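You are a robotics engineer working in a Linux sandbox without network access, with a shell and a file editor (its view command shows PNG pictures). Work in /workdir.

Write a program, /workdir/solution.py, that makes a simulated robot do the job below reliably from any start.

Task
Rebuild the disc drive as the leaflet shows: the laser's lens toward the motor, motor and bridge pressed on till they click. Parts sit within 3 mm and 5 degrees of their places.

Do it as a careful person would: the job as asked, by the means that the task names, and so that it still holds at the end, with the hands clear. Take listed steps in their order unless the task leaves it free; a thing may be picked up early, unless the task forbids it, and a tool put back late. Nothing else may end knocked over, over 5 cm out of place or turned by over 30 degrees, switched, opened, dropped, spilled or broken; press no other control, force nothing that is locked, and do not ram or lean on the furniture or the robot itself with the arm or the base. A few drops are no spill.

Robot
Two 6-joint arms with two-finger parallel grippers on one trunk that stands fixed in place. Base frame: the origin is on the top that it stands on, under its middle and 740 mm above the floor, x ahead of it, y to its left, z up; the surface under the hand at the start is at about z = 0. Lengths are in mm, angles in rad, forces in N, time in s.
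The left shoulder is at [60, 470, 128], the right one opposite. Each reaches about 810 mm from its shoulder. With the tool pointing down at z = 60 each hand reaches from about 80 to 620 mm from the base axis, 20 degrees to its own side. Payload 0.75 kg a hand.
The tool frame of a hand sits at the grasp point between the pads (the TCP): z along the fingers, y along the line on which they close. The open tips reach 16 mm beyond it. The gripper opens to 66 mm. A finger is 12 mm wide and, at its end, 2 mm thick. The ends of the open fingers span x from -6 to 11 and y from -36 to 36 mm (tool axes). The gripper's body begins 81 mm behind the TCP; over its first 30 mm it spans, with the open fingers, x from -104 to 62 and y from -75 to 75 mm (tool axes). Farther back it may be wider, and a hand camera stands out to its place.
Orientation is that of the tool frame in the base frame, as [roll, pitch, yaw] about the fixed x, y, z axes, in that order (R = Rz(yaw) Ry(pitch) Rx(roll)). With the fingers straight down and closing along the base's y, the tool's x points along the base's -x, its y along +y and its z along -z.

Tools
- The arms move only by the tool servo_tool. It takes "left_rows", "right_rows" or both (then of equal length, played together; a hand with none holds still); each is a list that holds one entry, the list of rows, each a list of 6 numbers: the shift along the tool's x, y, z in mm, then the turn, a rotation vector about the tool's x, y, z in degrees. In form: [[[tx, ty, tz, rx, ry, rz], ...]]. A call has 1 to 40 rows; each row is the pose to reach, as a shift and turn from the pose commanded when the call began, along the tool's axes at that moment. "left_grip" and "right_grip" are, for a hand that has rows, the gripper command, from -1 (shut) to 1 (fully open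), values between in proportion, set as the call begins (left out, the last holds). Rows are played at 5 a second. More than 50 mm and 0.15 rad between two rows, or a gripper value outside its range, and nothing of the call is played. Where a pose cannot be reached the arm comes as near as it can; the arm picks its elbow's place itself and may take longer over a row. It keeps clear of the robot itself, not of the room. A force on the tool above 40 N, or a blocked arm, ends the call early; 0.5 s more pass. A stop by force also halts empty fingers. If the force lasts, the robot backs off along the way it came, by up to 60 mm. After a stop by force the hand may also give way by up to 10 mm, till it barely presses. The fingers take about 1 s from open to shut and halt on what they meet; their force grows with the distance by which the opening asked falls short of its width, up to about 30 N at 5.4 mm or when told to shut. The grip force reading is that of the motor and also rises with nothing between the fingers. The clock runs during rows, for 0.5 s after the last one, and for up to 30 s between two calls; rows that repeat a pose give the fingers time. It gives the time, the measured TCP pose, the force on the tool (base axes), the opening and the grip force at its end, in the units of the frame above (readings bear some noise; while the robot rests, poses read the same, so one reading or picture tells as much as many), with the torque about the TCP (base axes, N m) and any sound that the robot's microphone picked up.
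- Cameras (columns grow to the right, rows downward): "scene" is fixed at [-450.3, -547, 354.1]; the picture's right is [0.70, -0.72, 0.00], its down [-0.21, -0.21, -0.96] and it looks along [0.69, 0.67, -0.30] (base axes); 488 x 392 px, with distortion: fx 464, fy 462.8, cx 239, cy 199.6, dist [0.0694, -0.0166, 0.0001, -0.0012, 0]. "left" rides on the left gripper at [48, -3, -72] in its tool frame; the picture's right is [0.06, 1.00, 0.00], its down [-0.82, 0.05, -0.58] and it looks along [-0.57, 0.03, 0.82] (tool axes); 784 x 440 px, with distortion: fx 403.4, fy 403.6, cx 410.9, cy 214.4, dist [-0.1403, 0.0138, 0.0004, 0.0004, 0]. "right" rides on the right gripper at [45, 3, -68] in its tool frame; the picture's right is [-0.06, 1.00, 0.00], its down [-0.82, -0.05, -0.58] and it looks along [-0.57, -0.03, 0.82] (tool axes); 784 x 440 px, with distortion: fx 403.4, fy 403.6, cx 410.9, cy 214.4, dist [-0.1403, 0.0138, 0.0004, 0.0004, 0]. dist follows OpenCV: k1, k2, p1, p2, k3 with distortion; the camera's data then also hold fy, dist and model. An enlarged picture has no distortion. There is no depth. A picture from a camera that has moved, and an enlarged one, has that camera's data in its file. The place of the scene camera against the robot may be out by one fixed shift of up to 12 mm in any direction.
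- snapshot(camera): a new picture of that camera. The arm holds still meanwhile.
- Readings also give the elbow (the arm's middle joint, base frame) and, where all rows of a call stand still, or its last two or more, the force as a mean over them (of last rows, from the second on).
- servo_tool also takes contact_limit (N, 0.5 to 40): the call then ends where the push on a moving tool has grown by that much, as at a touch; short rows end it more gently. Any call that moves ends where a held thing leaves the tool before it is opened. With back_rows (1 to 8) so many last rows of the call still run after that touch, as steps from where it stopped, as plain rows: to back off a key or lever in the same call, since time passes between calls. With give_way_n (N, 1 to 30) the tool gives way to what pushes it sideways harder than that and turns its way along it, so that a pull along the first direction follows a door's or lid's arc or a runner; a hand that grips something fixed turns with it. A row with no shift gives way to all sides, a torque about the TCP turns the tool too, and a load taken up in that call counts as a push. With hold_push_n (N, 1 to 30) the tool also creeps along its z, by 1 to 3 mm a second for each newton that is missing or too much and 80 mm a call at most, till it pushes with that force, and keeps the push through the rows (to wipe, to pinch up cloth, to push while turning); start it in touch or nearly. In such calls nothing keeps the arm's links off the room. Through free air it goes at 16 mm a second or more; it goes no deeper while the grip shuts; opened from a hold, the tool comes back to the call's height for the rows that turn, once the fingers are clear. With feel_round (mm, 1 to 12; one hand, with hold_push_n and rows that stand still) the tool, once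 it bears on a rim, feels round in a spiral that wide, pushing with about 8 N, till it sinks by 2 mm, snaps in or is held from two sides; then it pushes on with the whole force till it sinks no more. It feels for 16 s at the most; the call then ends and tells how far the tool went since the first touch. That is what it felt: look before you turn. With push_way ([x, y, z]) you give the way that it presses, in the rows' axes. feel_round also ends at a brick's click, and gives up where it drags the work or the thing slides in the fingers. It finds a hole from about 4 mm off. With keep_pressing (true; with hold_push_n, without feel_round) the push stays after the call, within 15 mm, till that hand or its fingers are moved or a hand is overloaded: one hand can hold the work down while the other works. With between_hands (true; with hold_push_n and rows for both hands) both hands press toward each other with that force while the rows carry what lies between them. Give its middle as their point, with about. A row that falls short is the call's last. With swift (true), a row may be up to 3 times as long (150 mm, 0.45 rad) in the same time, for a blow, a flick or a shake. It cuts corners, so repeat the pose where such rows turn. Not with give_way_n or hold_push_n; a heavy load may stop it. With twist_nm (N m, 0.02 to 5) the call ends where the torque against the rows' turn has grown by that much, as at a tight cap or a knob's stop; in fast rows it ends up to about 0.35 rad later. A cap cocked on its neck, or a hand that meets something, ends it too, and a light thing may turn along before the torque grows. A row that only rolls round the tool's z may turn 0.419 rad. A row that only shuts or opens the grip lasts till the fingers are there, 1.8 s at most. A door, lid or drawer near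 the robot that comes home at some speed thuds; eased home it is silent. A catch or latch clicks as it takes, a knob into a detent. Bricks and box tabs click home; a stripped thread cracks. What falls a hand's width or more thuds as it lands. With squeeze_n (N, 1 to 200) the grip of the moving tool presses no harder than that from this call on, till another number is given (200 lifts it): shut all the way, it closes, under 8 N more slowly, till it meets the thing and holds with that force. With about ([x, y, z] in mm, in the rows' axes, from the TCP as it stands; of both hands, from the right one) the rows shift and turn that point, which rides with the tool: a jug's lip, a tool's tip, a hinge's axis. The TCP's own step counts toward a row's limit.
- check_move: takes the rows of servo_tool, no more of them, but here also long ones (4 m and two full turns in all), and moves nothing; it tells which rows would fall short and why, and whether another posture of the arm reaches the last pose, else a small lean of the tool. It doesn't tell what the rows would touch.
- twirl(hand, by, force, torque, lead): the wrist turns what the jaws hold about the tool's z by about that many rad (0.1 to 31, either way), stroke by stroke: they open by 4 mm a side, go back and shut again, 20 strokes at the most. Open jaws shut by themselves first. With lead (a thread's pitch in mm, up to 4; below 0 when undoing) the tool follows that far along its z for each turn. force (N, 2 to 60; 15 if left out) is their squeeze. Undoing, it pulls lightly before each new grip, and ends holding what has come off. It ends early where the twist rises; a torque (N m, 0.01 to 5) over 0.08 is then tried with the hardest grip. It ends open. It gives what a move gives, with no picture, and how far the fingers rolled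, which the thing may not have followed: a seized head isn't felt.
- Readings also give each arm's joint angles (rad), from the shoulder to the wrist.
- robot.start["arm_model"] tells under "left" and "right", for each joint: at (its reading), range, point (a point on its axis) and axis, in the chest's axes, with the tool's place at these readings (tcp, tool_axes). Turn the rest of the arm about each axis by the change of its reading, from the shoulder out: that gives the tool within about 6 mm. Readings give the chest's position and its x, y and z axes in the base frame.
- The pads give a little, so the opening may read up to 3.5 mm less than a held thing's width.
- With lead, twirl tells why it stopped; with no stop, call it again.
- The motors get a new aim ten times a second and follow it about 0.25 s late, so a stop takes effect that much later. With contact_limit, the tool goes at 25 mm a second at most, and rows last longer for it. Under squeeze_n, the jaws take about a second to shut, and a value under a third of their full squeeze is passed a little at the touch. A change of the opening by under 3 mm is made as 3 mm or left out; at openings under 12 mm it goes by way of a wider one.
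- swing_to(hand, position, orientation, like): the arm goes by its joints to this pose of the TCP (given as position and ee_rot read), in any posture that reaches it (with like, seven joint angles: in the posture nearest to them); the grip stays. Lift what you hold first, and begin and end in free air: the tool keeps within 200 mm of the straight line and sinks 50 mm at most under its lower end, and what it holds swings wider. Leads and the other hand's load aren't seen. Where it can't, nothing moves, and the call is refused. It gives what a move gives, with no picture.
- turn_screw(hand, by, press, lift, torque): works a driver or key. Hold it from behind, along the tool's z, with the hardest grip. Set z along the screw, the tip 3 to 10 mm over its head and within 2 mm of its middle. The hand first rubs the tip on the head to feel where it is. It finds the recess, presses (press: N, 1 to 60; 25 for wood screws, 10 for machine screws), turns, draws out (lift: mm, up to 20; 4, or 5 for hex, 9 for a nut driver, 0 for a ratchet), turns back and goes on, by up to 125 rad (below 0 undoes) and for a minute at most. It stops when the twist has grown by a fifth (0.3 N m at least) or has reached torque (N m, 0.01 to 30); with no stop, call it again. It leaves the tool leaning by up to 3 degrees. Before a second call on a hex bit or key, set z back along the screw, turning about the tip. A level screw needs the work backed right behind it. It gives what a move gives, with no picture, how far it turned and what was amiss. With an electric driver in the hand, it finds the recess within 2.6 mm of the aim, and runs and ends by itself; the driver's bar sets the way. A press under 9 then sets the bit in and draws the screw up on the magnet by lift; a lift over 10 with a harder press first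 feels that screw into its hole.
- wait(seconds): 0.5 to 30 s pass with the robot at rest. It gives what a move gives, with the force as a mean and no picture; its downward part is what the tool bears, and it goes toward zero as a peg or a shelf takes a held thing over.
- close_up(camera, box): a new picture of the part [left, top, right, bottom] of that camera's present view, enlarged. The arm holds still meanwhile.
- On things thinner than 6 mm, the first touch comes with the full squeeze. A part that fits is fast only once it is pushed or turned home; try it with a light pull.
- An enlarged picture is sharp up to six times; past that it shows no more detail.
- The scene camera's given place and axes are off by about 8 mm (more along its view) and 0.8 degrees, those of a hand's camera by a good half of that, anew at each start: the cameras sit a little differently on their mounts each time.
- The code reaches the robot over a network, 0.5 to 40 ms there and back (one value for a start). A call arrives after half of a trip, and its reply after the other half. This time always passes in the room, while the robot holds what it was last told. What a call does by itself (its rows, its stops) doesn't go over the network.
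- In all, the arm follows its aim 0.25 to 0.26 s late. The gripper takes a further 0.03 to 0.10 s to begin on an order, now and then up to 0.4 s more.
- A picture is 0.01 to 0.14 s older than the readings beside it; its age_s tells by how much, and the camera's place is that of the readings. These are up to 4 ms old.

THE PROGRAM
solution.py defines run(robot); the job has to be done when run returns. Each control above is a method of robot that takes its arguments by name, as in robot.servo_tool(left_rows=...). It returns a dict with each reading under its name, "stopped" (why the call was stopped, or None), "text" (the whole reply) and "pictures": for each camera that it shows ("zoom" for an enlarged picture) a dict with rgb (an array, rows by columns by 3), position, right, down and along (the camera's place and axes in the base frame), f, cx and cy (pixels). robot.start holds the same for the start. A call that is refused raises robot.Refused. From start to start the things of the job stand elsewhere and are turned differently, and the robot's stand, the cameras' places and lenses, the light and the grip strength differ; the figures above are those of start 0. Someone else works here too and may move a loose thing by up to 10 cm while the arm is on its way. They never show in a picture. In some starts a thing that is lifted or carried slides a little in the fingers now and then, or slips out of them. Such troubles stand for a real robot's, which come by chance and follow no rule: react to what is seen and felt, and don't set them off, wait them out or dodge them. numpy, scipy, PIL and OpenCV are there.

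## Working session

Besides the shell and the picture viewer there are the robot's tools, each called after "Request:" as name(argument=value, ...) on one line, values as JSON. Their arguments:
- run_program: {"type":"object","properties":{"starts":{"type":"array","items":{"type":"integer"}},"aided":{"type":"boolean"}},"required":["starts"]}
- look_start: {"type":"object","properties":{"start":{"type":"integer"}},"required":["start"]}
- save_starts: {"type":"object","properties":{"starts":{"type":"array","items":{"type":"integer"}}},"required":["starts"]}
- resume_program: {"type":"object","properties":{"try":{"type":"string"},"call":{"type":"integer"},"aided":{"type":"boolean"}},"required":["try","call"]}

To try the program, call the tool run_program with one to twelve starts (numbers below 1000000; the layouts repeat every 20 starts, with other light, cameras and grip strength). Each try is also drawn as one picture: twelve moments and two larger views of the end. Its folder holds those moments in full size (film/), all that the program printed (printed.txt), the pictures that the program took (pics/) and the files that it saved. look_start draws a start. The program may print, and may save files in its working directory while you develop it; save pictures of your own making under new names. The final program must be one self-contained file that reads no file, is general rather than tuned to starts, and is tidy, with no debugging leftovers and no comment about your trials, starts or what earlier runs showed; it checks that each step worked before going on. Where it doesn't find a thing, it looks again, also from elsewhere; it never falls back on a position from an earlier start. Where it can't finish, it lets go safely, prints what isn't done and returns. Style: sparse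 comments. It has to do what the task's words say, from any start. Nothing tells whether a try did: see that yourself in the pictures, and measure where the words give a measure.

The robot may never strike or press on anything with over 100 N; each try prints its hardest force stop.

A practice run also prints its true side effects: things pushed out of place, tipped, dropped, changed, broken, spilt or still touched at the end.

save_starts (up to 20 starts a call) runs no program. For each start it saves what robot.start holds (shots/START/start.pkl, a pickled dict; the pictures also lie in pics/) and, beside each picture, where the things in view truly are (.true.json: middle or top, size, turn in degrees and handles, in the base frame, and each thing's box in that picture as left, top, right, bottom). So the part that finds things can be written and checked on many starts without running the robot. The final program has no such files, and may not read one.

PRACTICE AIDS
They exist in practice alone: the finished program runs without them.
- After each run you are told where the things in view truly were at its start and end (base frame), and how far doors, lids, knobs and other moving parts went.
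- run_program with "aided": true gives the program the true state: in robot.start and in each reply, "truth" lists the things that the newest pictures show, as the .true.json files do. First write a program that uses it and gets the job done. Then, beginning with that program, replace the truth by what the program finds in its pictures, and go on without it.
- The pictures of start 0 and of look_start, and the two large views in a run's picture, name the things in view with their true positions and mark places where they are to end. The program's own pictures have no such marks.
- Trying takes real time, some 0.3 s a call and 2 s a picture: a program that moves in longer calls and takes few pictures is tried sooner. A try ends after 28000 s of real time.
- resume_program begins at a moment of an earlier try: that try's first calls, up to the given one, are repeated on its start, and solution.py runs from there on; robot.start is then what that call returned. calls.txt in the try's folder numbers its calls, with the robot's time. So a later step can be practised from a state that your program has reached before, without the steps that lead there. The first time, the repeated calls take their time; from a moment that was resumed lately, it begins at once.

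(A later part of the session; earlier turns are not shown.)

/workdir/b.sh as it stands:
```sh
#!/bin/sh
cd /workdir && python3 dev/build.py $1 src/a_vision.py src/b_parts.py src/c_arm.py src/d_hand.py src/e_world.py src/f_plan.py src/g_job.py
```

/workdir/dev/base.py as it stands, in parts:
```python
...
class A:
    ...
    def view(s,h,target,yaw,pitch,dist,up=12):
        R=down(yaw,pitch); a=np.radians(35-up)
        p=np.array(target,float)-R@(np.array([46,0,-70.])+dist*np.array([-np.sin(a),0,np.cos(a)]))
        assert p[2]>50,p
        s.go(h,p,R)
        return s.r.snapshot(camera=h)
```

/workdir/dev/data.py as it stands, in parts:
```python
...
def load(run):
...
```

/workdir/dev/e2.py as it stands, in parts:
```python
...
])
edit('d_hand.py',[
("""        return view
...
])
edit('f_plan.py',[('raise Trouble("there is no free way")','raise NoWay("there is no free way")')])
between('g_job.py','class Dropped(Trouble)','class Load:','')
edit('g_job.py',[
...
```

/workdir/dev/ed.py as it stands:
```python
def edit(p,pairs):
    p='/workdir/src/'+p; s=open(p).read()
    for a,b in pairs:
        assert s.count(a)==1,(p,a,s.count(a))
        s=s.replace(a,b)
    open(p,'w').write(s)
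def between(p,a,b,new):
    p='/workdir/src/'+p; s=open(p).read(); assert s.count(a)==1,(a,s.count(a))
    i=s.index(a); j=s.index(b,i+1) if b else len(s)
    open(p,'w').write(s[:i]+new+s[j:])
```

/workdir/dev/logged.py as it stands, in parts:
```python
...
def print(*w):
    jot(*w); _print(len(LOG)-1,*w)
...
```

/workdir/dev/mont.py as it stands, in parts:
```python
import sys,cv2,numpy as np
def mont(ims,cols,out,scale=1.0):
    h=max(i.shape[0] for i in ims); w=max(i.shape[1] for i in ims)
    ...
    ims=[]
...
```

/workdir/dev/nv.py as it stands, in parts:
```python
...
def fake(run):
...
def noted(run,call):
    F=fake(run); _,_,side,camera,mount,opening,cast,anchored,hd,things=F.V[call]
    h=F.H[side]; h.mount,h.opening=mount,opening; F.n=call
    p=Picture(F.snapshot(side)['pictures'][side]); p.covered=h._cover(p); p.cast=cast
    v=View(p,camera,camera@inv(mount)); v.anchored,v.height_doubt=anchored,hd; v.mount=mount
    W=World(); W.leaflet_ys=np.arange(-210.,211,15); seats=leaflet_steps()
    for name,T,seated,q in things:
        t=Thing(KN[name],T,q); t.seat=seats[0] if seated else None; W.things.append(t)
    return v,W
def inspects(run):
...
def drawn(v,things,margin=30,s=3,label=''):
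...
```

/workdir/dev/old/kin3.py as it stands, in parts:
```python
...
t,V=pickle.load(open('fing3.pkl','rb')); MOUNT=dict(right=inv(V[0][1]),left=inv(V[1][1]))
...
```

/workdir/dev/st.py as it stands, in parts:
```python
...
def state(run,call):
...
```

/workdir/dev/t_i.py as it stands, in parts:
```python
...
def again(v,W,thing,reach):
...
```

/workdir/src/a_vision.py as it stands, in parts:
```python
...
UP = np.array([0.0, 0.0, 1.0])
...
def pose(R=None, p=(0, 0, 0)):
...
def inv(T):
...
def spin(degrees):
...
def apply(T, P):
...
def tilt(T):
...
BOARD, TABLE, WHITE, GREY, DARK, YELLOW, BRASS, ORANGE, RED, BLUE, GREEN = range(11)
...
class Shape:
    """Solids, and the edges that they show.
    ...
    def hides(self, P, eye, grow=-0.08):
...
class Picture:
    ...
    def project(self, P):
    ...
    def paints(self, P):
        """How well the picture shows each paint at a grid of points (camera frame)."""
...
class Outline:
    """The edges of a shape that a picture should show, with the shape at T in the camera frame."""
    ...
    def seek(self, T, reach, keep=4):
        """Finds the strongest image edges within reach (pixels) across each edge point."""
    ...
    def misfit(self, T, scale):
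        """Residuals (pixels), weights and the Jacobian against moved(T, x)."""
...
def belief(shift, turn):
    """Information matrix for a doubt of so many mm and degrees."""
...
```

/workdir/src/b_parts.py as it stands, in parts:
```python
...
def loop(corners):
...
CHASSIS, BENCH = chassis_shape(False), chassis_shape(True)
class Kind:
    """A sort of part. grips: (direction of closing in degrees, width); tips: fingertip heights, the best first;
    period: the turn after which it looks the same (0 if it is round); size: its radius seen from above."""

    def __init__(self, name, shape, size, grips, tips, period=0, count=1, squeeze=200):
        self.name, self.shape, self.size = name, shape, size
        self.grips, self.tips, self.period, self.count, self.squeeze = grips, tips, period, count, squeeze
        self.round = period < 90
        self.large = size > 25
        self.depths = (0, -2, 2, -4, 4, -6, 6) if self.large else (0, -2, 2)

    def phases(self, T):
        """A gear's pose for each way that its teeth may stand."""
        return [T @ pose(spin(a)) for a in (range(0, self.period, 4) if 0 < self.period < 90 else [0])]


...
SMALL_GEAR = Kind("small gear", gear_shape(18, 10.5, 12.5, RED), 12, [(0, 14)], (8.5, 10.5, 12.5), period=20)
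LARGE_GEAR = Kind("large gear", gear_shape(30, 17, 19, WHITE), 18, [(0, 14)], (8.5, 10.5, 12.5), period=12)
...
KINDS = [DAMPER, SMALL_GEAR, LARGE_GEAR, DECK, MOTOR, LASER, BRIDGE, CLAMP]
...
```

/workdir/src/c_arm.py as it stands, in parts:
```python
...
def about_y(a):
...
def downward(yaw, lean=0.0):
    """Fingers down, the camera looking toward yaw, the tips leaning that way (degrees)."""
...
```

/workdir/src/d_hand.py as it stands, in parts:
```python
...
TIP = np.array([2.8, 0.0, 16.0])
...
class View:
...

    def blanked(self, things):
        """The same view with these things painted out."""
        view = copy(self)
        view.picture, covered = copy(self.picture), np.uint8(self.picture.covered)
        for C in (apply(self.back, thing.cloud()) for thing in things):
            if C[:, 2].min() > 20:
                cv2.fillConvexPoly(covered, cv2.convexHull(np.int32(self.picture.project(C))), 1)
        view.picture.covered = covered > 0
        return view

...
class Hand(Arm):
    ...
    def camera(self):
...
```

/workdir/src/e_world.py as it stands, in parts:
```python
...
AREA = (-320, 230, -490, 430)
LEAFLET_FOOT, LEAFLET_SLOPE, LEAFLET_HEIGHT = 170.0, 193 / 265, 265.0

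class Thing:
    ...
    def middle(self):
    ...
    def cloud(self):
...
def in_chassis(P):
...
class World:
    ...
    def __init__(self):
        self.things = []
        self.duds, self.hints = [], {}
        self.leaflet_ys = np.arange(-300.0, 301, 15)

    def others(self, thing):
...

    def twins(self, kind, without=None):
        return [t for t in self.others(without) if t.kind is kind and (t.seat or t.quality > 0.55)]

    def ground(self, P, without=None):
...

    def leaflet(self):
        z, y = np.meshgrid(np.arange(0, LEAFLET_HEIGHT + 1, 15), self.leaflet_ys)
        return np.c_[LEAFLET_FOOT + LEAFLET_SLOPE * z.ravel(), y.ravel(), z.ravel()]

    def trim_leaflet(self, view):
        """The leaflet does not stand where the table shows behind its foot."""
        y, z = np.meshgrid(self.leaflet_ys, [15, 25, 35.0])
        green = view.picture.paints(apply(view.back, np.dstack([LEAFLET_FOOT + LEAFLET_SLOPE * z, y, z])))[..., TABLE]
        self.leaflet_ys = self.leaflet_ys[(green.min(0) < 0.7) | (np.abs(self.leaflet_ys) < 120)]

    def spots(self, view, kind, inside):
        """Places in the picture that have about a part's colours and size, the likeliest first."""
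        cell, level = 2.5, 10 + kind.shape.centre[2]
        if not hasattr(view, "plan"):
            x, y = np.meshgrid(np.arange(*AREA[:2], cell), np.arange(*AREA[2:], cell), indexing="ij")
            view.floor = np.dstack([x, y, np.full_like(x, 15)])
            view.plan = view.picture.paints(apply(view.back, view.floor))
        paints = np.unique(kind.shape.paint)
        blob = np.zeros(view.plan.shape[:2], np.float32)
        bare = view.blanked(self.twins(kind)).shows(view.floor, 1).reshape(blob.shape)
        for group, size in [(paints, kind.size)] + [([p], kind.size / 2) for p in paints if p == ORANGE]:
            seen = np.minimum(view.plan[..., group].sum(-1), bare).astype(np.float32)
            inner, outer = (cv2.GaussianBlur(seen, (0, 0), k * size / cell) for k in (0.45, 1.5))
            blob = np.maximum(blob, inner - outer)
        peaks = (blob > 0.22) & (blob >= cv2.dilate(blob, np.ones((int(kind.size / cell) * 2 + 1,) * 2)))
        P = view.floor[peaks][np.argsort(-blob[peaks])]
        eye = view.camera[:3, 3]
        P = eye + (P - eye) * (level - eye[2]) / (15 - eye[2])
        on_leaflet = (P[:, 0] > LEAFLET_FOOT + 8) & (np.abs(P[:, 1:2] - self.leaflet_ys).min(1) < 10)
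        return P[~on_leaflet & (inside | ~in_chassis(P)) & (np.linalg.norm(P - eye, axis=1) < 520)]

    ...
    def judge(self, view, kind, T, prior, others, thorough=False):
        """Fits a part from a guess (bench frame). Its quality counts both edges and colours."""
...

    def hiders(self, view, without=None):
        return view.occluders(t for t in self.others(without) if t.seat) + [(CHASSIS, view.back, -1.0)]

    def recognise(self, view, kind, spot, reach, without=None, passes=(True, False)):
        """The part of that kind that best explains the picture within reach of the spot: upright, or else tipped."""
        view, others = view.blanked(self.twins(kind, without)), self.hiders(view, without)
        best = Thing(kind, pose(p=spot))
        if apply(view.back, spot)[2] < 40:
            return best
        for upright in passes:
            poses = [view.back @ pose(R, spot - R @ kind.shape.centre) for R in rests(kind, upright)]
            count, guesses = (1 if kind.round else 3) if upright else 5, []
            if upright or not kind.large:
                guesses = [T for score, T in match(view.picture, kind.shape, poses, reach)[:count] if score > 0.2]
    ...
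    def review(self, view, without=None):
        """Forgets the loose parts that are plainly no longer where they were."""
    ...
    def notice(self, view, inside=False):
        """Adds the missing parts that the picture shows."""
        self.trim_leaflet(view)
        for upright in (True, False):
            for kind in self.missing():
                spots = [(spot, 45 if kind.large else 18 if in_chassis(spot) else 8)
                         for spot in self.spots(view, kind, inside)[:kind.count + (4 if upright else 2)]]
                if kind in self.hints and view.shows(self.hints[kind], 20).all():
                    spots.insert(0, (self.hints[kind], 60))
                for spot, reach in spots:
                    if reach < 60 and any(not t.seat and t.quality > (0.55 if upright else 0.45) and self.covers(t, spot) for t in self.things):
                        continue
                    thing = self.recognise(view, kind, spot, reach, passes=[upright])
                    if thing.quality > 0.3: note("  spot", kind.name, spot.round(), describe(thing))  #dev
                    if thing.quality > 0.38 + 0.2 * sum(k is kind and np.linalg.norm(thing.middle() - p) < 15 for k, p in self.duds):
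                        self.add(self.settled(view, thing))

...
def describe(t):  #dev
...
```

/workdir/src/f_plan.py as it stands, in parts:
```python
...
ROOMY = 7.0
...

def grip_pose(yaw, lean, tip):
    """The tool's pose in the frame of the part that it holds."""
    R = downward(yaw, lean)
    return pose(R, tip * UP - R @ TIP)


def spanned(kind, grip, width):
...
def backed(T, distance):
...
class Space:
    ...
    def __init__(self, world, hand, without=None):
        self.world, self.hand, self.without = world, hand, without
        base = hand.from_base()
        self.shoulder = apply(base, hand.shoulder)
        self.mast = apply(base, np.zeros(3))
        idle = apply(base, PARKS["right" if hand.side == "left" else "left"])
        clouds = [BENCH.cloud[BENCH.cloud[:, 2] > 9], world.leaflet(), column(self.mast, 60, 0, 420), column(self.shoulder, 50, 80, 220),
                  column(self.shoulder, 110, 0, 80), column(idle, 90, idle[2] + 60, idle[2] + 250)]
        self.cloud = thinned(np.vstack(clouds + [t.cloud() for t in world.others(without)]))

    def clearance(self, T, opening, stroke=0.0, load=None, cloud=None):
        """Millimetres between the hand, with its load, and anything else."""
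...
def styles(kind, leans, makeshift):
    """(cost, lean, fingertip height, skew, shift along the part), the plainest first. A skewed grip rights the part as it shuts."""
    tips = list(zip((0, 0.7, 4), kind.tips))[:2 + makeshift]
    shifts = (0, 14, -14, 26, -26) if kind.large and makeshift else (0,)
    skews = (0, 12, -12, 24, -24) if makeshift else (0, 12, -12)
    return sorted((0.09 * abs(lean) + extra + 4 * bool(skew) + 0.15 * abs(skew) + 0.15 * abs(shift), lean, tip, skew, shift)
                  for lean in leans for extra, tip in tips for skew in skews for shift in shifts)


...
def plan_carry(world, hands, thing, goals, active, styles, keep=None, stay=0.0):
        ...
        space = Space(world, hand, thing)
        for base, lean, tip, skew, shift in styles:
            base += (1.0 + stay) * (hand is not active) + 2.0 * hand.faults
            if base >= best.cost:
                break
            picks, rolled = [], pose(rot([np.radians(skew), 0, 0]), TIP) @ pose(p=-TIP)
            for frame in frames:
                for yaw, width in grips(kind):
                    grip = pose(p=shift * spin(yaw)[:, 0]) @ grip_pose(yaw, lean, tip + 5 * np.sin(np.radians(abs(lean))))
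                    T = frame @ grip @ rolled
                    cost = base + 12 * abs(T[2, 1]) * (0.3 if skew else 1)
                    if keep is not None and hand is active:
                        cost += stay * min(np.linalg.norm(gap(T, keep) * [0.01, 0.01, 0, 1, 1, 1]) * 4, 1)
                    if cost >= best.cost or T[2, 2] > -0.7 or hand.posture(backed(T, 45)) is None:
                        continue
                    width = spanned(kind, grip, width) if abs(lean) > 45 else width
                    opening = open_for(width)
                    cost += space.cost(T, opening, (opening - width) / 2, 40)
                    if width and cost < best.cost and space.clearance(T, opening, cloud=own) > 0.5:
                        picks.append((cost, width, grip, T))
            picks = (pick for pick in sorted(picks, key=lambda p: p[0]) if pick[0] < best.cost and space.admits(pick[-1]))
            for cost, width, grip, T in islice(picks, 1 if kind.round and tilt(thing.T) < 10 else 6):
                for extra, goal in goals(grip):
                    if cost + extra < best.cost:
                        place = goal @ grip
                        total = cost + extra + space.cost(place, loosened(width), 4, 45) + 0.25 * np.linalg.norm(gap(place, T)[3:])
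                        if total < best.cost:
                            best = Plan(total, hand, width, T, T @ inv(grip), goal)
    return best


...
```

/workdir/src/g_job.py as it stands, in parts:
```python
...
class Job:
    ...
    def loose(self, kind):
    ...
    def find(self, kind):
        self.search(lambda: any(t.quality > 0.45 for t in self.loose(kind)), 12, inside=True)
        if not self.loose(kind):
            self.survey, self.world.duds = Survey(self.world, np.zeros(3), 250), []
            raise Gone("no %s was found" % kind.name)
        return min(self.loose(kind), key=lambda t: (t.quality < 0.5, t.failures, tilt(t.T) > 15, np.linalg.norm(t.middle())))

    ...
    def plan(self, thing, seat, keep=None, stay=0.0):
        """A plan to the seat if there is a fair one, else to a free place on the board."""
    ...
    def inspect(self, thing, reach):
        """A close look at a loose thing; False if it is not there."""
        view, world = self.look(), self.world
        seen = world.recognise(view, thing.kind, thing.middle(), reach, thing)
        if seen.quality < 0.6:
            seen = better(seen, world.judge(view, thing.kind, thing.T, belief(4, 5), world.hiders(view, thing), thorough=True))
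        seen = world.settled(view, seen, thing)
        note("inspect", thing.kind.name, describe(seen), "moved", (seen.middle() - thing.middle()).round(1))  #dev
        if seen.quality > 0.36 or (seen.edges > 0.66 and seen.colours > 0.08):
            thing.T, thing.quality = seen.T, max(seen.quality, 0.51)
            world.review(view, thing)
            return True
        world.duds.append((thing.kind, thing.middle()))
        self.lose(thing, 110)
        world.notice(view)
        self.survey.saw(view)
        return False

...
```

```bash
cd /workdir; python3 - <<'E'
import json,glob
for s in range(20):
    d=json.load(open(f'/workdir/shots/{s}/pics/000_scene.true.json')); L=[v for v in d.values() if isinstance(v,list)][0]
    c=[t for t in L if 'chassis' in t['name']][0]['centre']; l=[t for t in L if 'leaflet' in t['name']][0]
    print(s,l['centre'][0]-c[0],l['centre'][1]-c[1],l['yaw'],l['size'],end=' | ')
E
cd dev; python3 - <<'E'
from ed import *
edit('d_hand.py',[('''    def blanked(self, things):
        """The same view with these things painted out."""''','''    def blanked(self, clouds):
        """The same view with these sets of points painted out."""'''),
('''        for C in (apply(self.back, thing.cloud()) for thing in things):
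            if C[:, 2].min() > 20:
                cv2.fillConvexPoly(covered, cv2.convexHull(np.int32(self.picture.project(C))), 1)
''','''        for C in (apply(self.back, cloud) for cloud in clouds):
            if C[:, 2].max() > 20:
                cv2.fillConvexPoly(covered, cv2.convexHull(np.int32(self.picture.project(C[C[:, 2] > 20]))), 1)
''')])
edit('e_world.py',[('LEAFLET_FOOT, LEAFLET_SLOPE, LEAFLET_HEIGHT = 170.0, 193 / 265, 265.0','LEAFLET_FOOT, LEAFLET_SLOPE, LEAFLET_WIDTH, LEAFLET_HEIGHT = 167.0, 193 / 265, 420.0, 265.0'),
('self.leaflet_ys = np.arange(-300.0, 301, 15)','self.leaflet_ends = (-320.0, 320.0)'),
('''    def twins(self, kind, without=None):
        return [t for t in self.others(without) if t.kind is kind and (t.seat or t.quality > 0.55)]
''','''    def decoys(self, kind, without=None):
        """What could be mistaken for a part: the known ones of its kind, and the leaflet, strip by strip."""
        strips = self.leaflet()
        return ([t.cloud() for t in self.others(without) if t.kind is kind and (t.seat or t.quality > 0.55)]
                + list(np.hstack([strips[:-1], strips[1:]])))
'''),
('view.blanked(self.twins(kind)).shows','view.blanked(self.decoys(kind)).shows'),
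('view.blanked(self.twins(kind, without))','view.blanked(self.decoys(kind, without))'),
('''        on_leaflet = (P[:, 0] > LEAFLET_FOOT + 8) & (np.abs(P[:, 1:2] - self.leaflet_ys).min(1) < 10)
        return P[~on_leaflet & (inside''','''        return P[(inside'''),
('''    def hiders(self, view, without=None):''','''    def concealed(self, thing, eye):
        """Whether the chassis or a fitted part hides much of a thing from that place."""
        P = thing.cloud()[::7]
        screens = [(CHASSIS, np.eye(4))] + [(t.kind.shape, inv(t.T)) for t in self.others(thing) if t.seat]
        return np.any([shape.hides(apply(T, P), apply(T, eye), -1.0) for shape, T in screens], axis=0).mean() > 0.45

    def hiders(self, view, without=None):''')])
between('e_world.py','    def leaflet(self):','    def spots(','''    def leaflet(self):
        z, y = np.meshgrid(np.linspace(0, LEAFLET_HEIGHT, 19), np.linspace(*self.leaflet_ends, 31))
        return np.dstack([LEAFLET_FOOT + LEAFLET_SLOPE * z, y, z])

    def trim_leaflet(self, view):
        """The leaflet ends where the table shows behind its foot."""
        y, z = np.meshgrid(np.arange(*self.leaflet_ends, 10), [20, 30, 40.0])
        green = view.picture.paints(apply(view.back, np.dstack([LEAFLET_FOOT + LEAFLET_SLOPE * z, y, z])))[..., TABLE]
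        bare = y[0, green.min(0) > 0.7]
        ends = bare[bare < 0].max(initial=self.leaflet_ends[0]), bare[bare > 0].min(initial=self.leaflet_ends[1])
        if ends[1] - ends[0] > LEAFLET_WIDTH - 15:
            self.leaflet_ends = ends

''')
edit('f_plan.py',[('world.leaflet(), column','*world.leaflet(), column'),
('''    tips = list(zip((0, 0.7, 4), kind.tips))[:2 + makeshift]
''','''    tips, rim = list(zip((0, 0.7, 4), kind.tips))[:2 + makeshift], [(1.0, kind.rim - 5)]
'''),
('for lean in leans for extra, tip in tips for skew','for lean in leans for extra, tip in tips + rim * (abs(lean) > 70) for skew'),
('''    R = downward(yaw, lean)
    return pose(R, tip * UP - R @ TIP)
''','''    R = downward(yaw, lean)
    beyond = 2.5 * (70 < abs(lean) < 120)
    return pose(R, (tip + 5 * np.sin(np.radians(abs(lean)))) * UP - R @ (TIP - beyond * UP))
'''),
('grip_pose(yaw, lean, tip + 5 * np.sin(np.radians(abs(lean))))','grip_pose(yaw, lean, tip)'),
('''                    if width and cost < best.cost and space.clearance(T, opening, cloud=own) > 0.5:
                        picks.append((cost, width, grip, T))
''','''                    if width and cost < best.cost and space.clearance(T, opening, cloud=own) > 0.5:
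                        over = backed(T, 45)
                        cost += 2 * max(ROOMY - space.clearance(over, opening), 0)
                        cost += 12 * (in_chassis(thing.middle()) and world.concealed(thing, (over @ hand.mount)[:3, 3]))
                        picks.append((cost, width, grip, T))
''')])
edit('b_parts.py',[('''        self.large = size > 25
''','''        self.large = size > 25
        radii = np.hypot(*shape.cloud[:, :2].T)
        self.rim = np.percentile(shape.cloud[radii > radii.max() - 2, 2], [0, 100]).mean()
'''),
('''size: its radius seen from above."""''','''size: its radius seen from above;
    rim: the height at which it is widest."""''')])
edit('g_job.py',[('any(t.quality > 0.45 for t in self.loose(kind))','any(t.quality > 0.42 for t in self.loose(kind))'),
('''        if seen.quality > 0.36 or (seen.edges > 0.66 and seen.colours > 0.08):
            thing.T, thing.quality = seen.T, max(seen.quality, 0.51)
            world.review(view, thing)
            return True
''','''        if seen.quality > 0.36 or seen.edges > np.interp(seen.colours, [0.07, 0.08, 0.4], [1, 0.66, 0.55]):
            thing.T, thing.quality = seen.T, max(seen.quality, 0.51)
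            world.review(view, thing)
            return True
        if thing.quality > 0.5 and thing.failures < 3 and world.concealed(thing, view.camera[:3, 3]):
            return True
''')])
E
sed -i 's/W.leaflet_ys=np.arange(-210.,211,15)/W.leaflet_ends=(-215.,215.)/' nv.py t_fall4.py
python3 -c "
from nv import *
print([(k.name,round(k.rim,1)) for k in KINDS])"
```

```text
0 267.0 0.0 -90.0 [420.0, 193.0, 265.0] | 1 267.0 0.0 -90.0 [420.0, 193.0, 265.0] | 2 267.0 0.0 -90.0 [420.0, 193.0, 265.0] | 3 267.0 0.0 -90.0 [420.0, 193.0, 265.0] | 4 266.0 -43.0 -91.0 [420.0, 193.0, 265.0] | 5 268.0 78.0 -90.0 [420.0, 193.0, 265.0] | 6 266.0 13.0 -90.0 [420.0, 193.0, 265.0] | 7 271.0 -71.0 -91.0 [420.0, 193.0, 265.0] | 8 267.0 0.0 -90.0 [420.0, 193.0, 265.0] | 9 267.0 0.0 -90.0 [420.0, 193.0, 265.0] | 10 267.0 9.0 -89.0 [420.0, 193.0, 265.0] | 11 267.0 0.0 -90.0 [420.0, 193.0, 265.0] | 12 267.0 0.0 -90.0 [420.0, 193.0, 265.0] | 13 274.0 -10.0 -91.0 [420.0, 193.0, 265.0] | 14 267.0 0.0 -90.0 [420.0, 193.0, 265.0] | 15 267.0 0.0 -90.0 [420.0, 193.0, 265.0] | 16 266.0 32.0 -90.0 [420.0, 193.0, 265.0] | 17 270.0 2.0 -90.0 [420.0, 193.0, 265.0] | 18 267.0 0.0 -90.0 [420.0, 193.0, 265.0] | 19 267.0 0.0 -90.0 [420.0, 193.0, 265.0] | [('damper', np.float64(6.0)), ('small gear', np.float64(2.5)), ('large gear', np.float64(2.5)), ('deck', np.float64(1.9)), ('motor', np.float64(7.9)), ('laser block', np.float64(7.8)), ('bridge', np.float64(3.2)), ('disc clamp', np.float64(7.4))]
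```

```bash
cd /workdir/dev && cat > t_148.py <<'E'
from nv import *
import st
job=st.state('019_start148',210); W=job.world; W.leaflet_ends=(-215.,215.)
for h in job.hands: h.faults=0
v,W2=noted('019_start148',247); g=[t for t in W2.things if t.kind is SMALL_GEAR][0]
from t_i import again
s=again(v,W2,g,20); print(describe(s))
me=[t for t in W.things if t.kind is SMALL_GEAR][0]; me.T=s.T
for c in (247,258,274,285,401,621,565):
    print(c,W.concealed(me,noted('019_start148',c)[0].camera[:3,3]))
t0=time.time(); p=job.plan(me,job.seats[4]); print(p.width,tilt(p.goal),(inv(me.T)@p.pick).round(2),time.time()-t0)
E
python3 t_148.py; cat > t_149.py <<'E'
from nv import *
run='019_start149'
for c in [c for c in sorted(fake(run).V) if 250<c<345]:
    v,W=noted(run,c); W.things=[t for t in W.things if t.kind is not LARGE_GEAR]; W.hints[LARGE_GEAR]=np.array([15,-6,22.]); t0=time.time()
    W.missing=lambda:[LARGE_GEAR]
    W.notice(v,True); print(c,[describe(t) for t in W.things if t.kind is LARGE_GEAR],round(time.time()-t0,1))
E
python3 t_149.py
```

```text
[-18.7 -52.   24.2] yaw 12.1 tilt 96.8 q 0.55 (e 0.83 m 0.82 c 0.59 s 1.01)
247 False
258 True
274 False
285 True
401 True
621 True
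565 False
plan right cost 23.3 rest tool [-19. -61.  36.] [ 0.02  0.29 -0.96] [-0.02  0.96  0.29]
24.0 45.99999999999999 [[ -0.15   0.5    0.85 -11.09]
 [  0.09   0.87  -0.49   6.4 ]
 [ -0.98  -0.    -0.17   7.53]
 [  0.     0.     0.     1.  ]] 2.241790533065796
256 [] 13.6
259 [] 14.2
262 [] 17.1
268 [] 0.1
271 [] 8.1
274 ['[73.1 44.3 24.2] yaw 13.6 tilt 38.0 q 0.45 (e 0.58 m 0.59 c 0.75 s 0.91)'] 3.5
279 [] 0.3
283 [] 7.1
286 [] 13.9
291 [] 0.1
295 [] 3.2
300 [] 8.0
304 [] 6.2
308 [] 15.1
311 [] 12.1
314 ['[78.5 45.  18.6] yaw 10.7 tilt 33.2 q 0.41 (e 0.62 m 0.60 c 0.55 s 1.01)'] 6.9
319 [] 6.9
324 ['[78.1 46.6 21.5] yaw 25.3 tilt 32.4 q 0.38 (e 0.64 m 0.62 c 0.46 s 1.00)'] 9.9
327 [] 8.9
330 [] 14.9
333 [] 0.4
338 [] 9.0
341 ['[78.3 45.8 19.2] yaw -6.1 tilt 32.9 q 0.47 (e 0.66 m 0.63 c 0.62 s 0.97)'] 16.1
```

```bash
cd /workdir/dev && cat > t_149b.py <<'E'
from nv import *
from mont import mont
run='019_start149'; ims=[]
for c in (304,555,256,259,262,314):
    v,W=noted(run,c); W.things=[t for t in W.things if t.kind is not LARGE_GEAR]
    T=pose(about_y(np.radians(34)),(77.5,46.9,20.4))
    s=max((W.judge(v,LARGE_GEAR,T@pose(spin(a)),belief(3,4),W.hiders(v),True) for a in (0,2)),key=lambda t:t.quality)
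    print(c,describe(s))
    o=Outline(v.picture,LARGE_GEAR.shape,v.back@s.T); 
    if len(o.P)<12: continue
    o.seek(v.back@s.T,3.8); r,w,J=o.misfit(v.back@s.T,1.8); uv=o.drawn(v.back@s.T)[0]
    a=np.maximum(uv.mean(0)-70,0).astype(int); im=cv2.resize(v.picture.rgb[a[1]:a[1]+140,a[0]:a[0]+140,::-1],None,fx=3,fy=3,interpolation=cv2.INTER_CUBIC)
    for p,k in zip(uv,w): cv2.circle(im,tuple(np.int32((p-a+.5)*3)),1,(0,int(255*k),int(255*(1-k))),-1)
    ims.append(im)
mont(ims,3,'/workdir/view/a.png')
E
python3 t_149b.py
```

```text
304 [77.5 46.9 20.4] yaw 10.2 tilt 34.2 q 0.33 (e 0.57 m 0.59 c 0.45 s 1.00)
555 [77.4 46.9 20.2] yaw 10.1 tilt 34.1 q 0.36 (e 0.61 m 0.62 c 0.46 s 1.00)
256 [77.1 46.2 21.2] yaw 8.7 tilt 33.9 q 0.31 (e 0.55 m 0.54 c 0.44 s 1.00)
259 [77.1 45.7 19.8] yaw 3.2 tilt 34.0 q 0.36 (e 0.63 m 0.63 c 0.43 s 1.00)
262 [77.8 45.4 19. ] yaw 7.8 tilt 33.6 q 0.36 (e 0.68 m 0.66 c 0.36 s 1.00)
314 [77.7 46.3 19.9] yaw 1.4 tilt 34.0 q 0.41 (e 0.62 m 0.60 c 0.55 s 1.00)
```

View /workdir/view/a.png

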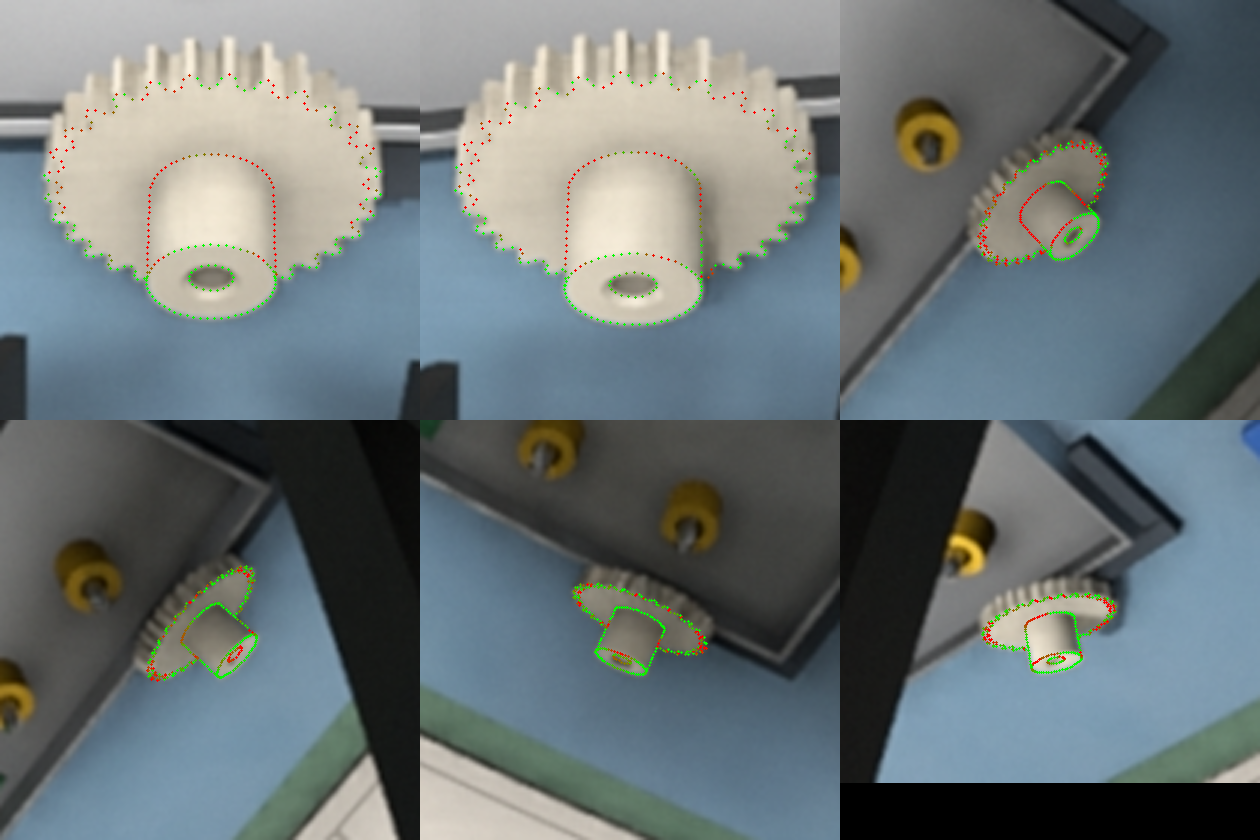

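```bash
cd /workdir/dev && cat > t_gb.py <<'E'
from nv import *
from t_i import again
import b_parts
def gs(teeth,root,tip,paint,mode):
    corners = [(spin(360 * k / teeth) @ [r, y, 5]).tolist() for k in range(teeth) for r, y in ((root, -1.15), (tip, -0.55), (tip, 0.55), (root, 1.15))]
    lines=loop(corners)
    if mode&1: lines+=loop([c[:2]+[0] for c in corners])
    shape = Shape([(0, 0, 7, 5, 17, paint)], [(0, 0, root + 0.5, 0, 4.9, paint)], [(0, 0, 2.4, 16.3), (0, 0, 2.4, 0)] * 2, lines, 0.8)
    shape.rounds[0, 4] = 16.3
    return shape
mode=int(sys.argv[1])
SMALL_GEAR.shape=gs(18,10.5,12.5,RED,mode); LARGE_GEAR.shape=gs(30,17,19,WHITE,mode)
for d in sorted(glob.glob('/workdir/runs/01[89]*')):
    run=os.path.basename(d)
    for c,k,p,t,q in inspects(run):
        if 'gear' not in k.name or q<0.25: continue
        v,W=noted(run,c); me=min([x for x in W.things if x.kind is k and not x.seat],key=lambda x:np.linalg.norm(x.T[:3,3]-p),default=None)
        if me is None: continue
        s=again(v,W,me,20)
        print(run[-3:],c,k.name[:5],'t %5.1f q %.2f e %.2f'%(tilt(s.T),s.quality,s.edges),(s.T[:3,3]-p).round(1),flush=True)
E
export OMP_NUM_THREADS=1 OPENBLAS_NUM_THREADS=1; python3 t_gb.py 0 > /tmp/g0 & python3 t_gb.py 1 > /tmp/g1; wait; paste /tmp/g0 /tmp/g1 | awk -F'\t' '{printf "%-62s %s\n",$1,substr($2,14)}'
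```

```text
101 189 small t   0.2 q 0.70 e 0.79 [ 0.1  0.  -0.2]            t   0.7 q 0.70 e 0.78 [ 0.3  0.1 -0.5]
101 214 large t   0.7 q 0.65 e 0.82 [ 0.   0.  -0.2]            t   0.5 q 0.62 e 0.75 [ 0.  -0.  -0.2]
116 267 small t   0.4 q 0.66 e 0.74 [ 0.1  0.1 -0.2]            t   0.6 q 0.69 e 0.76 [ 0.2  0.2 -0.4]
116 297 large t   0.5 q 0.72 e 0.90 [ 0.1  0.1 -0.1]            t   0.4 q 0.70 e 0.82 [ 0.1  0.1 -0.1]
117 258 small t   0.1 q 0.77 e 0.87 [ 0.1  0.  -0.1]            t   0.3 q 0.77 e 0.85 [ 0.2  0.  -0.3]
117 286 large t   0.6 q 0.81 e 0.94 [ 0.1  0.  -0.1]            t   0.5 q 0.76 e 0.84 [ 0. -0. -0.]
118 282 small t  36.7 q 0.58 e 0.70 [ 0.   6.9 -8.9]            t  36.7 q 0.55 e 0.65 [ 0.   7.  -9.1]
118 460 small t  34.8 q 0.55 e 0.68 [ 0.1  5.3 -7.1]            t  34.4 q 0.56 e 0.68 [ 0.1  5.3 -7.4]
118 610 small t  33.5 q 0.53 e 0.66 [ 1.   5.  -8.4]            t  33.0 q 0.52 e 0.64 [ 1.   4.9 -8.5]
118 703 small t  34.4 q 0.61 e 0.75 [ 0.2  5.  -7.5]            t  34.0 q 0.54 e 0.68 [ 0.1  5.1 -8.1]
118 790 small t  33.1 q 0.50 e 0.62 [-0.   3.2 -5.1]            t  32.7 q 0.52 e 0.64 [-0.   3.2 -5.3]
118 878 small t  31.7 q 0.52 e 0.66 [ 1.1  5.  -9.1]            t  31.3 q 0.53 e 0.64 [ 1.1  5.  -9.2]
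118 965 small t  33.3 q 0.60 e 0.73 [ 0.3  4.3 -6.7]            t  32.7 q 0.54 e 0.66 [ 0.2  4.4 -7.6]
118 1044 small t  32.6 q 0.56 e 0.70 [ 0.3  5.7 -9.1]          l t  32.7 q 0.52 e 0.63 [ 0.3  5.9 -9.3]
118 1219 small t  32.9 q 0.60 e 0.73 [ 0.1  5.9 -9.1]          l t  32.9 q 0.55 e 0.66 [ 0.1  5.9 -9.1]
118 1393 small t  31.5 q 0.52 e 0.64 [ 0.1  5.  -8.2]          l t  31.1 q 0.53 e 0.64 [ 0.   4.9 -8.6]
118 1576 small t  31.2 q 0.60 e 0.74 [ 0.1  5.3 -8.9]          l t  31.3 q 0.57 e 0.67 [ 0.1  5.5 -9. ]
118 1733 small t  31.4 q 0.62 e 0.76 [ 0.2  6.1 -9.7]          l t  31.4 q 0.58 e 0.68 [ 0.2  6.2 -9.8]
118 1839 small t   0.4 q 0.67 e 0.77 [ 0.   0.  -0.3]          l t   0.3 q 0.68 e 0.77 [0.1 0.  0.3]
118 1845 small t   0.3 q 0.77 e 0.86 [ 0.1  0.  -0.1]          l t   0.2 q 0.76 e 0.83 [ 0.1 -0.2 -0.2]
118 1878 large t   0.3 q 0.75 e 0.88 [ 0.1  0.1 -0.1]          e t   0.3 q 0.68 e 0.78 [ 0.   0.  -0.1]
119 194 small t   0.4 q 0.62 e 0.69 [ 0.   0.1 -0. ]            t   0.5 q 0.64 e 0.70 [ 0.2  0.3 -0.3]
119 223 large t   0.5 q 0.73 e 0.89 [ 0.1 -0.  -0.1]            t   0.6 q 0.68 e 0.80 [ 0.1 -0.1 -0.3]
120 205 small t   0.1 q 0.72 e 0.81 [ 0.1 -0.  -0.1]            t   0.5 q 0.72 e 0.79 [ 0.3  0.1 -0.4]
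120 229 large t   0.6 q 0.74 e 0.87 [ 0.   0.1 -0.1]            t   0.5 q 0.69 e 0.78 [ 0.   0.  -0.1]
123 271 small t   0.3 q 0.77 e 0.86 [ 0.   0.  -0.1]            t   0.2 q 0.72 e 0.80 [ 0.1  0.  -0.4]
123 302 large t   0.7 q 0.73 e 0.87 [-0. -0. -0.]               t   0.7 q 0.65 e 0.76 [-0. -0. -0.]
124 213 small t   0.1 q 0.73 e 0.81 [ 0.  -0.  -0.3]            t   0.3 q 0.72 e 0.80 [ 0.1 -0.1 -0.5]
124 238 large t   0.5 q 0.80 e 0.93 [ 0.   0.  -0.1]            t   0.4 q 0.73 e 0.81 [-0.   0.  -0.1]
130 183 small t   0.2 q 0.72 e 0.79 [ 0.1 -0.  -0.2]            t   0.3 q 0.72 e 0.79 [ 0.2  0.1 -0.5]
130 209 large t   0.8 q 0.77 e 0.91 [ 0.1  0.1 -0.1]            t   0.7 q 0.70 e 0.80 [ 0.   0.  -0.1]
132 232 small t   0.3 q 0.69 e 0.77 [ 0.1  0.  -0.2]            t   0.4 q 0.67 e 0.75 [ 0.3  0.2 -0.6]
132 257 large t   0.7 q 0.74 e 0.86 [ 0.   0.1 -0.1]            t   0.6 q 0.69 e 0.76 [-0.   0.  -0.1]
133 232 small t   0.2 q 0.70 e 0.76 [ 0.1  0.1 -0.3]            t   0.4 q 0.68 e 0.76 [ 0.2  0.1 -0.6]
133 260 large t   0.5 q 0.63 e 0.83 [ 0.   0.  -0.1]            t   0.5 q 0.58 e 0.75 [ 0.  -0.  -0.1]
135 204 small t  35.6 q 0.64 e 0.80 [-0.1  0.  -0.5]            t  35.2 q 0.65 e 0.78 [ 0.   0.  -0.5]
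135 238 large t   0.5 q 0.80 e 0.94 [ 0.  -0.  -0.1]            t   0.4 q 0.74 e 0.85 [-0. -0. -0.]
140 330 small t   0.1 q 0.71 e 0.78 [ 0. -0. -0.]               t   0.2 q 0.69 e 0.77 [ 0.1  0.  -0.2]
140 359 large t   0.4 q 0.78 e 0.92 [ 0. -0.  0.]               t   0.3 q 0.71 e 0.80 [-0.  -0.1  0. ]
142 275 small t   0.4 q 0.69 e 0.78 [-0.  0.  0.]               t   0.6 q 0.70 e 0.77 [ 0.1  0.1 -0.3]
142 296 small t   0.5 q 0.69 e 0.80 [-0. -0.  0.]               t   0.6 q 0.72 e 0.78 [ 0.1  0.  -0.2]
142 327 large t   0.3 q 0.72 e 0.87 [-0. -0.  0.]               t   0.2 q 0.67 e 0.78 [-0.  -0.1  0. ]
145 192 small t   0.2 q 0.62 e 0.68 [-0. -0. -0.]               t   0.4 q 0.63 e 0.68 [ 0.1  0.3 -0.4]
145 219 large t   0.4 q 0.72 e 0.90 [ 0. -0. -0.]               t   0.4 q 0.67 e 0.82 [ 0. -0. -0.]
147 244 small t   0.2 q 0.76 e 0.85 [ 0.  0. -0.]               t   0.2 q 0.76 e 0.84 [ 0.2  0.1 -0.2]
147 274 large t   0.3 q 0.81 e 0.93 [ 0. -0. -0.]               t   0.2 q 0.74 e 0.82 [ 0. -0. -0.]
148 215 small t   0.2 q 0.75 e 0.84 [-0.  0.  0.]               t   0.3 q 0.74 e 0.82 [ 0.1  0.  -0.1]
148 247 small t  96.8 q 0.55 e 0.83 [-0.  0. -0.]               t  96.1 q 0.52 e 0.78 [-0.1 -1.1 -0.8]
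148 274 small t  97.7 q 0.48 e 0.75 [-0.  0.  0.]               t  96.2 q 0.49 e 0.75 [-0.5 -1.7 -0.9]
148 390 small t 100.2 q 0.50 e 0.78 [-0.  0. -0.]               t  96.2 q 0.52 e 0.76 [-0.3 -2.2 -1.4]
148 393 small t  96.8 q 0.48 e 0.75 [ 0. -0.  0.]               t  96.3 q 0.49 e 0.75 [-0.3 -1.1 -0.6]
148 502 small t  96.9 q 0.50 e 0.78 [ 0. -0. -0.]               t  96.4 q 0.51 e 0.77 [ 0.1 -0.9 -0.7]
148 614 small t  96.9 q 0.60 e 0.80 [ 0. -0. -0.]               t  96.8 q 0.55 e 0.74 [ 0.  -0.2 -0.3]
149 209 small t   0.2 q 0.76 e 0.85 [-0.  0. -0.]               t   0.4 q 0.75 e 0.84 [ 0.1  0.1 -0.2]
149 239 large t   0.8 q 0.74 e 0.87 [-0.  0.  0.]               t   0.9 q 0.71 e 0.80 [0. 0. 0.]
149 304 large t  34.2 q 0.33 e 0.57 [-0.  0. -0.]               t  34.2 q 0.33 e 0.55 [-0.1  0.   0.1]
149 465 large t  65.9 q 0.04 e 0.34 [-6.8 -9.8 10.4]            t  69.3 q 0.10 e 0.27 [  0.8 -11.9   2.1]
149 555 large t  34.1 q 0.36 e 0.61 [-0.  0. -0.]               t  34.2 q 0.35 e 0.57 [ 0.   0.  -0.1]
150 189 small t   0.2 q 0.74 e 0.82 [ 0. -0.  0.]               t   0.3 q 0.74 e 0.82 [ 0.2  0.1 -0.3]
150 214 large t   0.7 q 0.81 e 0.94 [-0.  0. -0.]               t   0.7 q 0.78 e 0.86 [-0.  0. -0.]
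154 251 small t   0.2 q 0.62 e 0.69 [-0.  0. -0.]               t   0.5 q 0.64 e 0.70 [ 0.2  0.2 -0.5]
154 277 large t   0.3 q 0.60 e 0.81 [ 0.  0. -0.]               t   0.3 q 0.57 e 0.74 [ 0.1  0.  -0.1]
156 293 small t   0.0 q 0.64 e 0.71 [ 0. -0. -0.]               t   0.5 q 0.64 e 0.70 [ 0.2  0.1 -0.4]
156 314 small t   0.5 q 0.68 e 0.78 [ 0. -0. -0.]               t   0.7 q 0.66 e 0.73 [ 0.1  0.3 -0.4]
156 364 large t   0.5 q 0.71 e 0.84 [0. 0. 0.]                  t   0.4 q 0.63 e 0.73 [ 0.  0. -0.]
156 384 large t   0.6 q 0.70 e 0.84 [0. 0. 0.]                  t   0.5 q 0.64 e 0.73 [ 0.  0. -0.]
157 195 small t   0.4 q 0.76 e 0.83 [-0. -0.  0.]               t   0.6 q 0.73 e 0.81 [ 0.1  0.  -0.2]
157 226 large t   0.5 q 0.81 e 0.92 [-0. -0. -0.]               t   0.4 q 0.73 e 0.82 [-0. -0. -0.]
158 264 small t  36.9 q 0.65 e 0.80 [-0.  0.  0.]               t  36.8 q 0.61 e 0.73 [-0.   0.1 -0. ]
158 314 large t   0.4 q 0.73 e 0.87 [ 0. -0. -0.]               t   0.2 q 0.67 e 0.77 [ 0.  -0.  -0.1]
```

```bash
cd /workdir/dev && python3 - <<'E'
from ed import *
edit('e_world.py',[('''                    if thing.quality > 0.38 + 0.2 * sum(k is kind and np.linalg.norm(thing.middle() - p) < 15 for k, p in self.duds):
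''','''                    duds = sum(k is kind and np.linalg.norm(thing.middle() - p) < 15 for k, p in self.duds)
                    if thing.quality > (0.32 if inside else 0.38) + 0.2 * duds:
''')])
E
cd .. && sed -i 's/^DROPS=0/DROPS=2/' dev/logged.py && ./b.sh && cp -r src dev/old/src_020 && python3 -c "import ast;ast.parse(open('solution.py').read())"
```

```text
2164 lines
```

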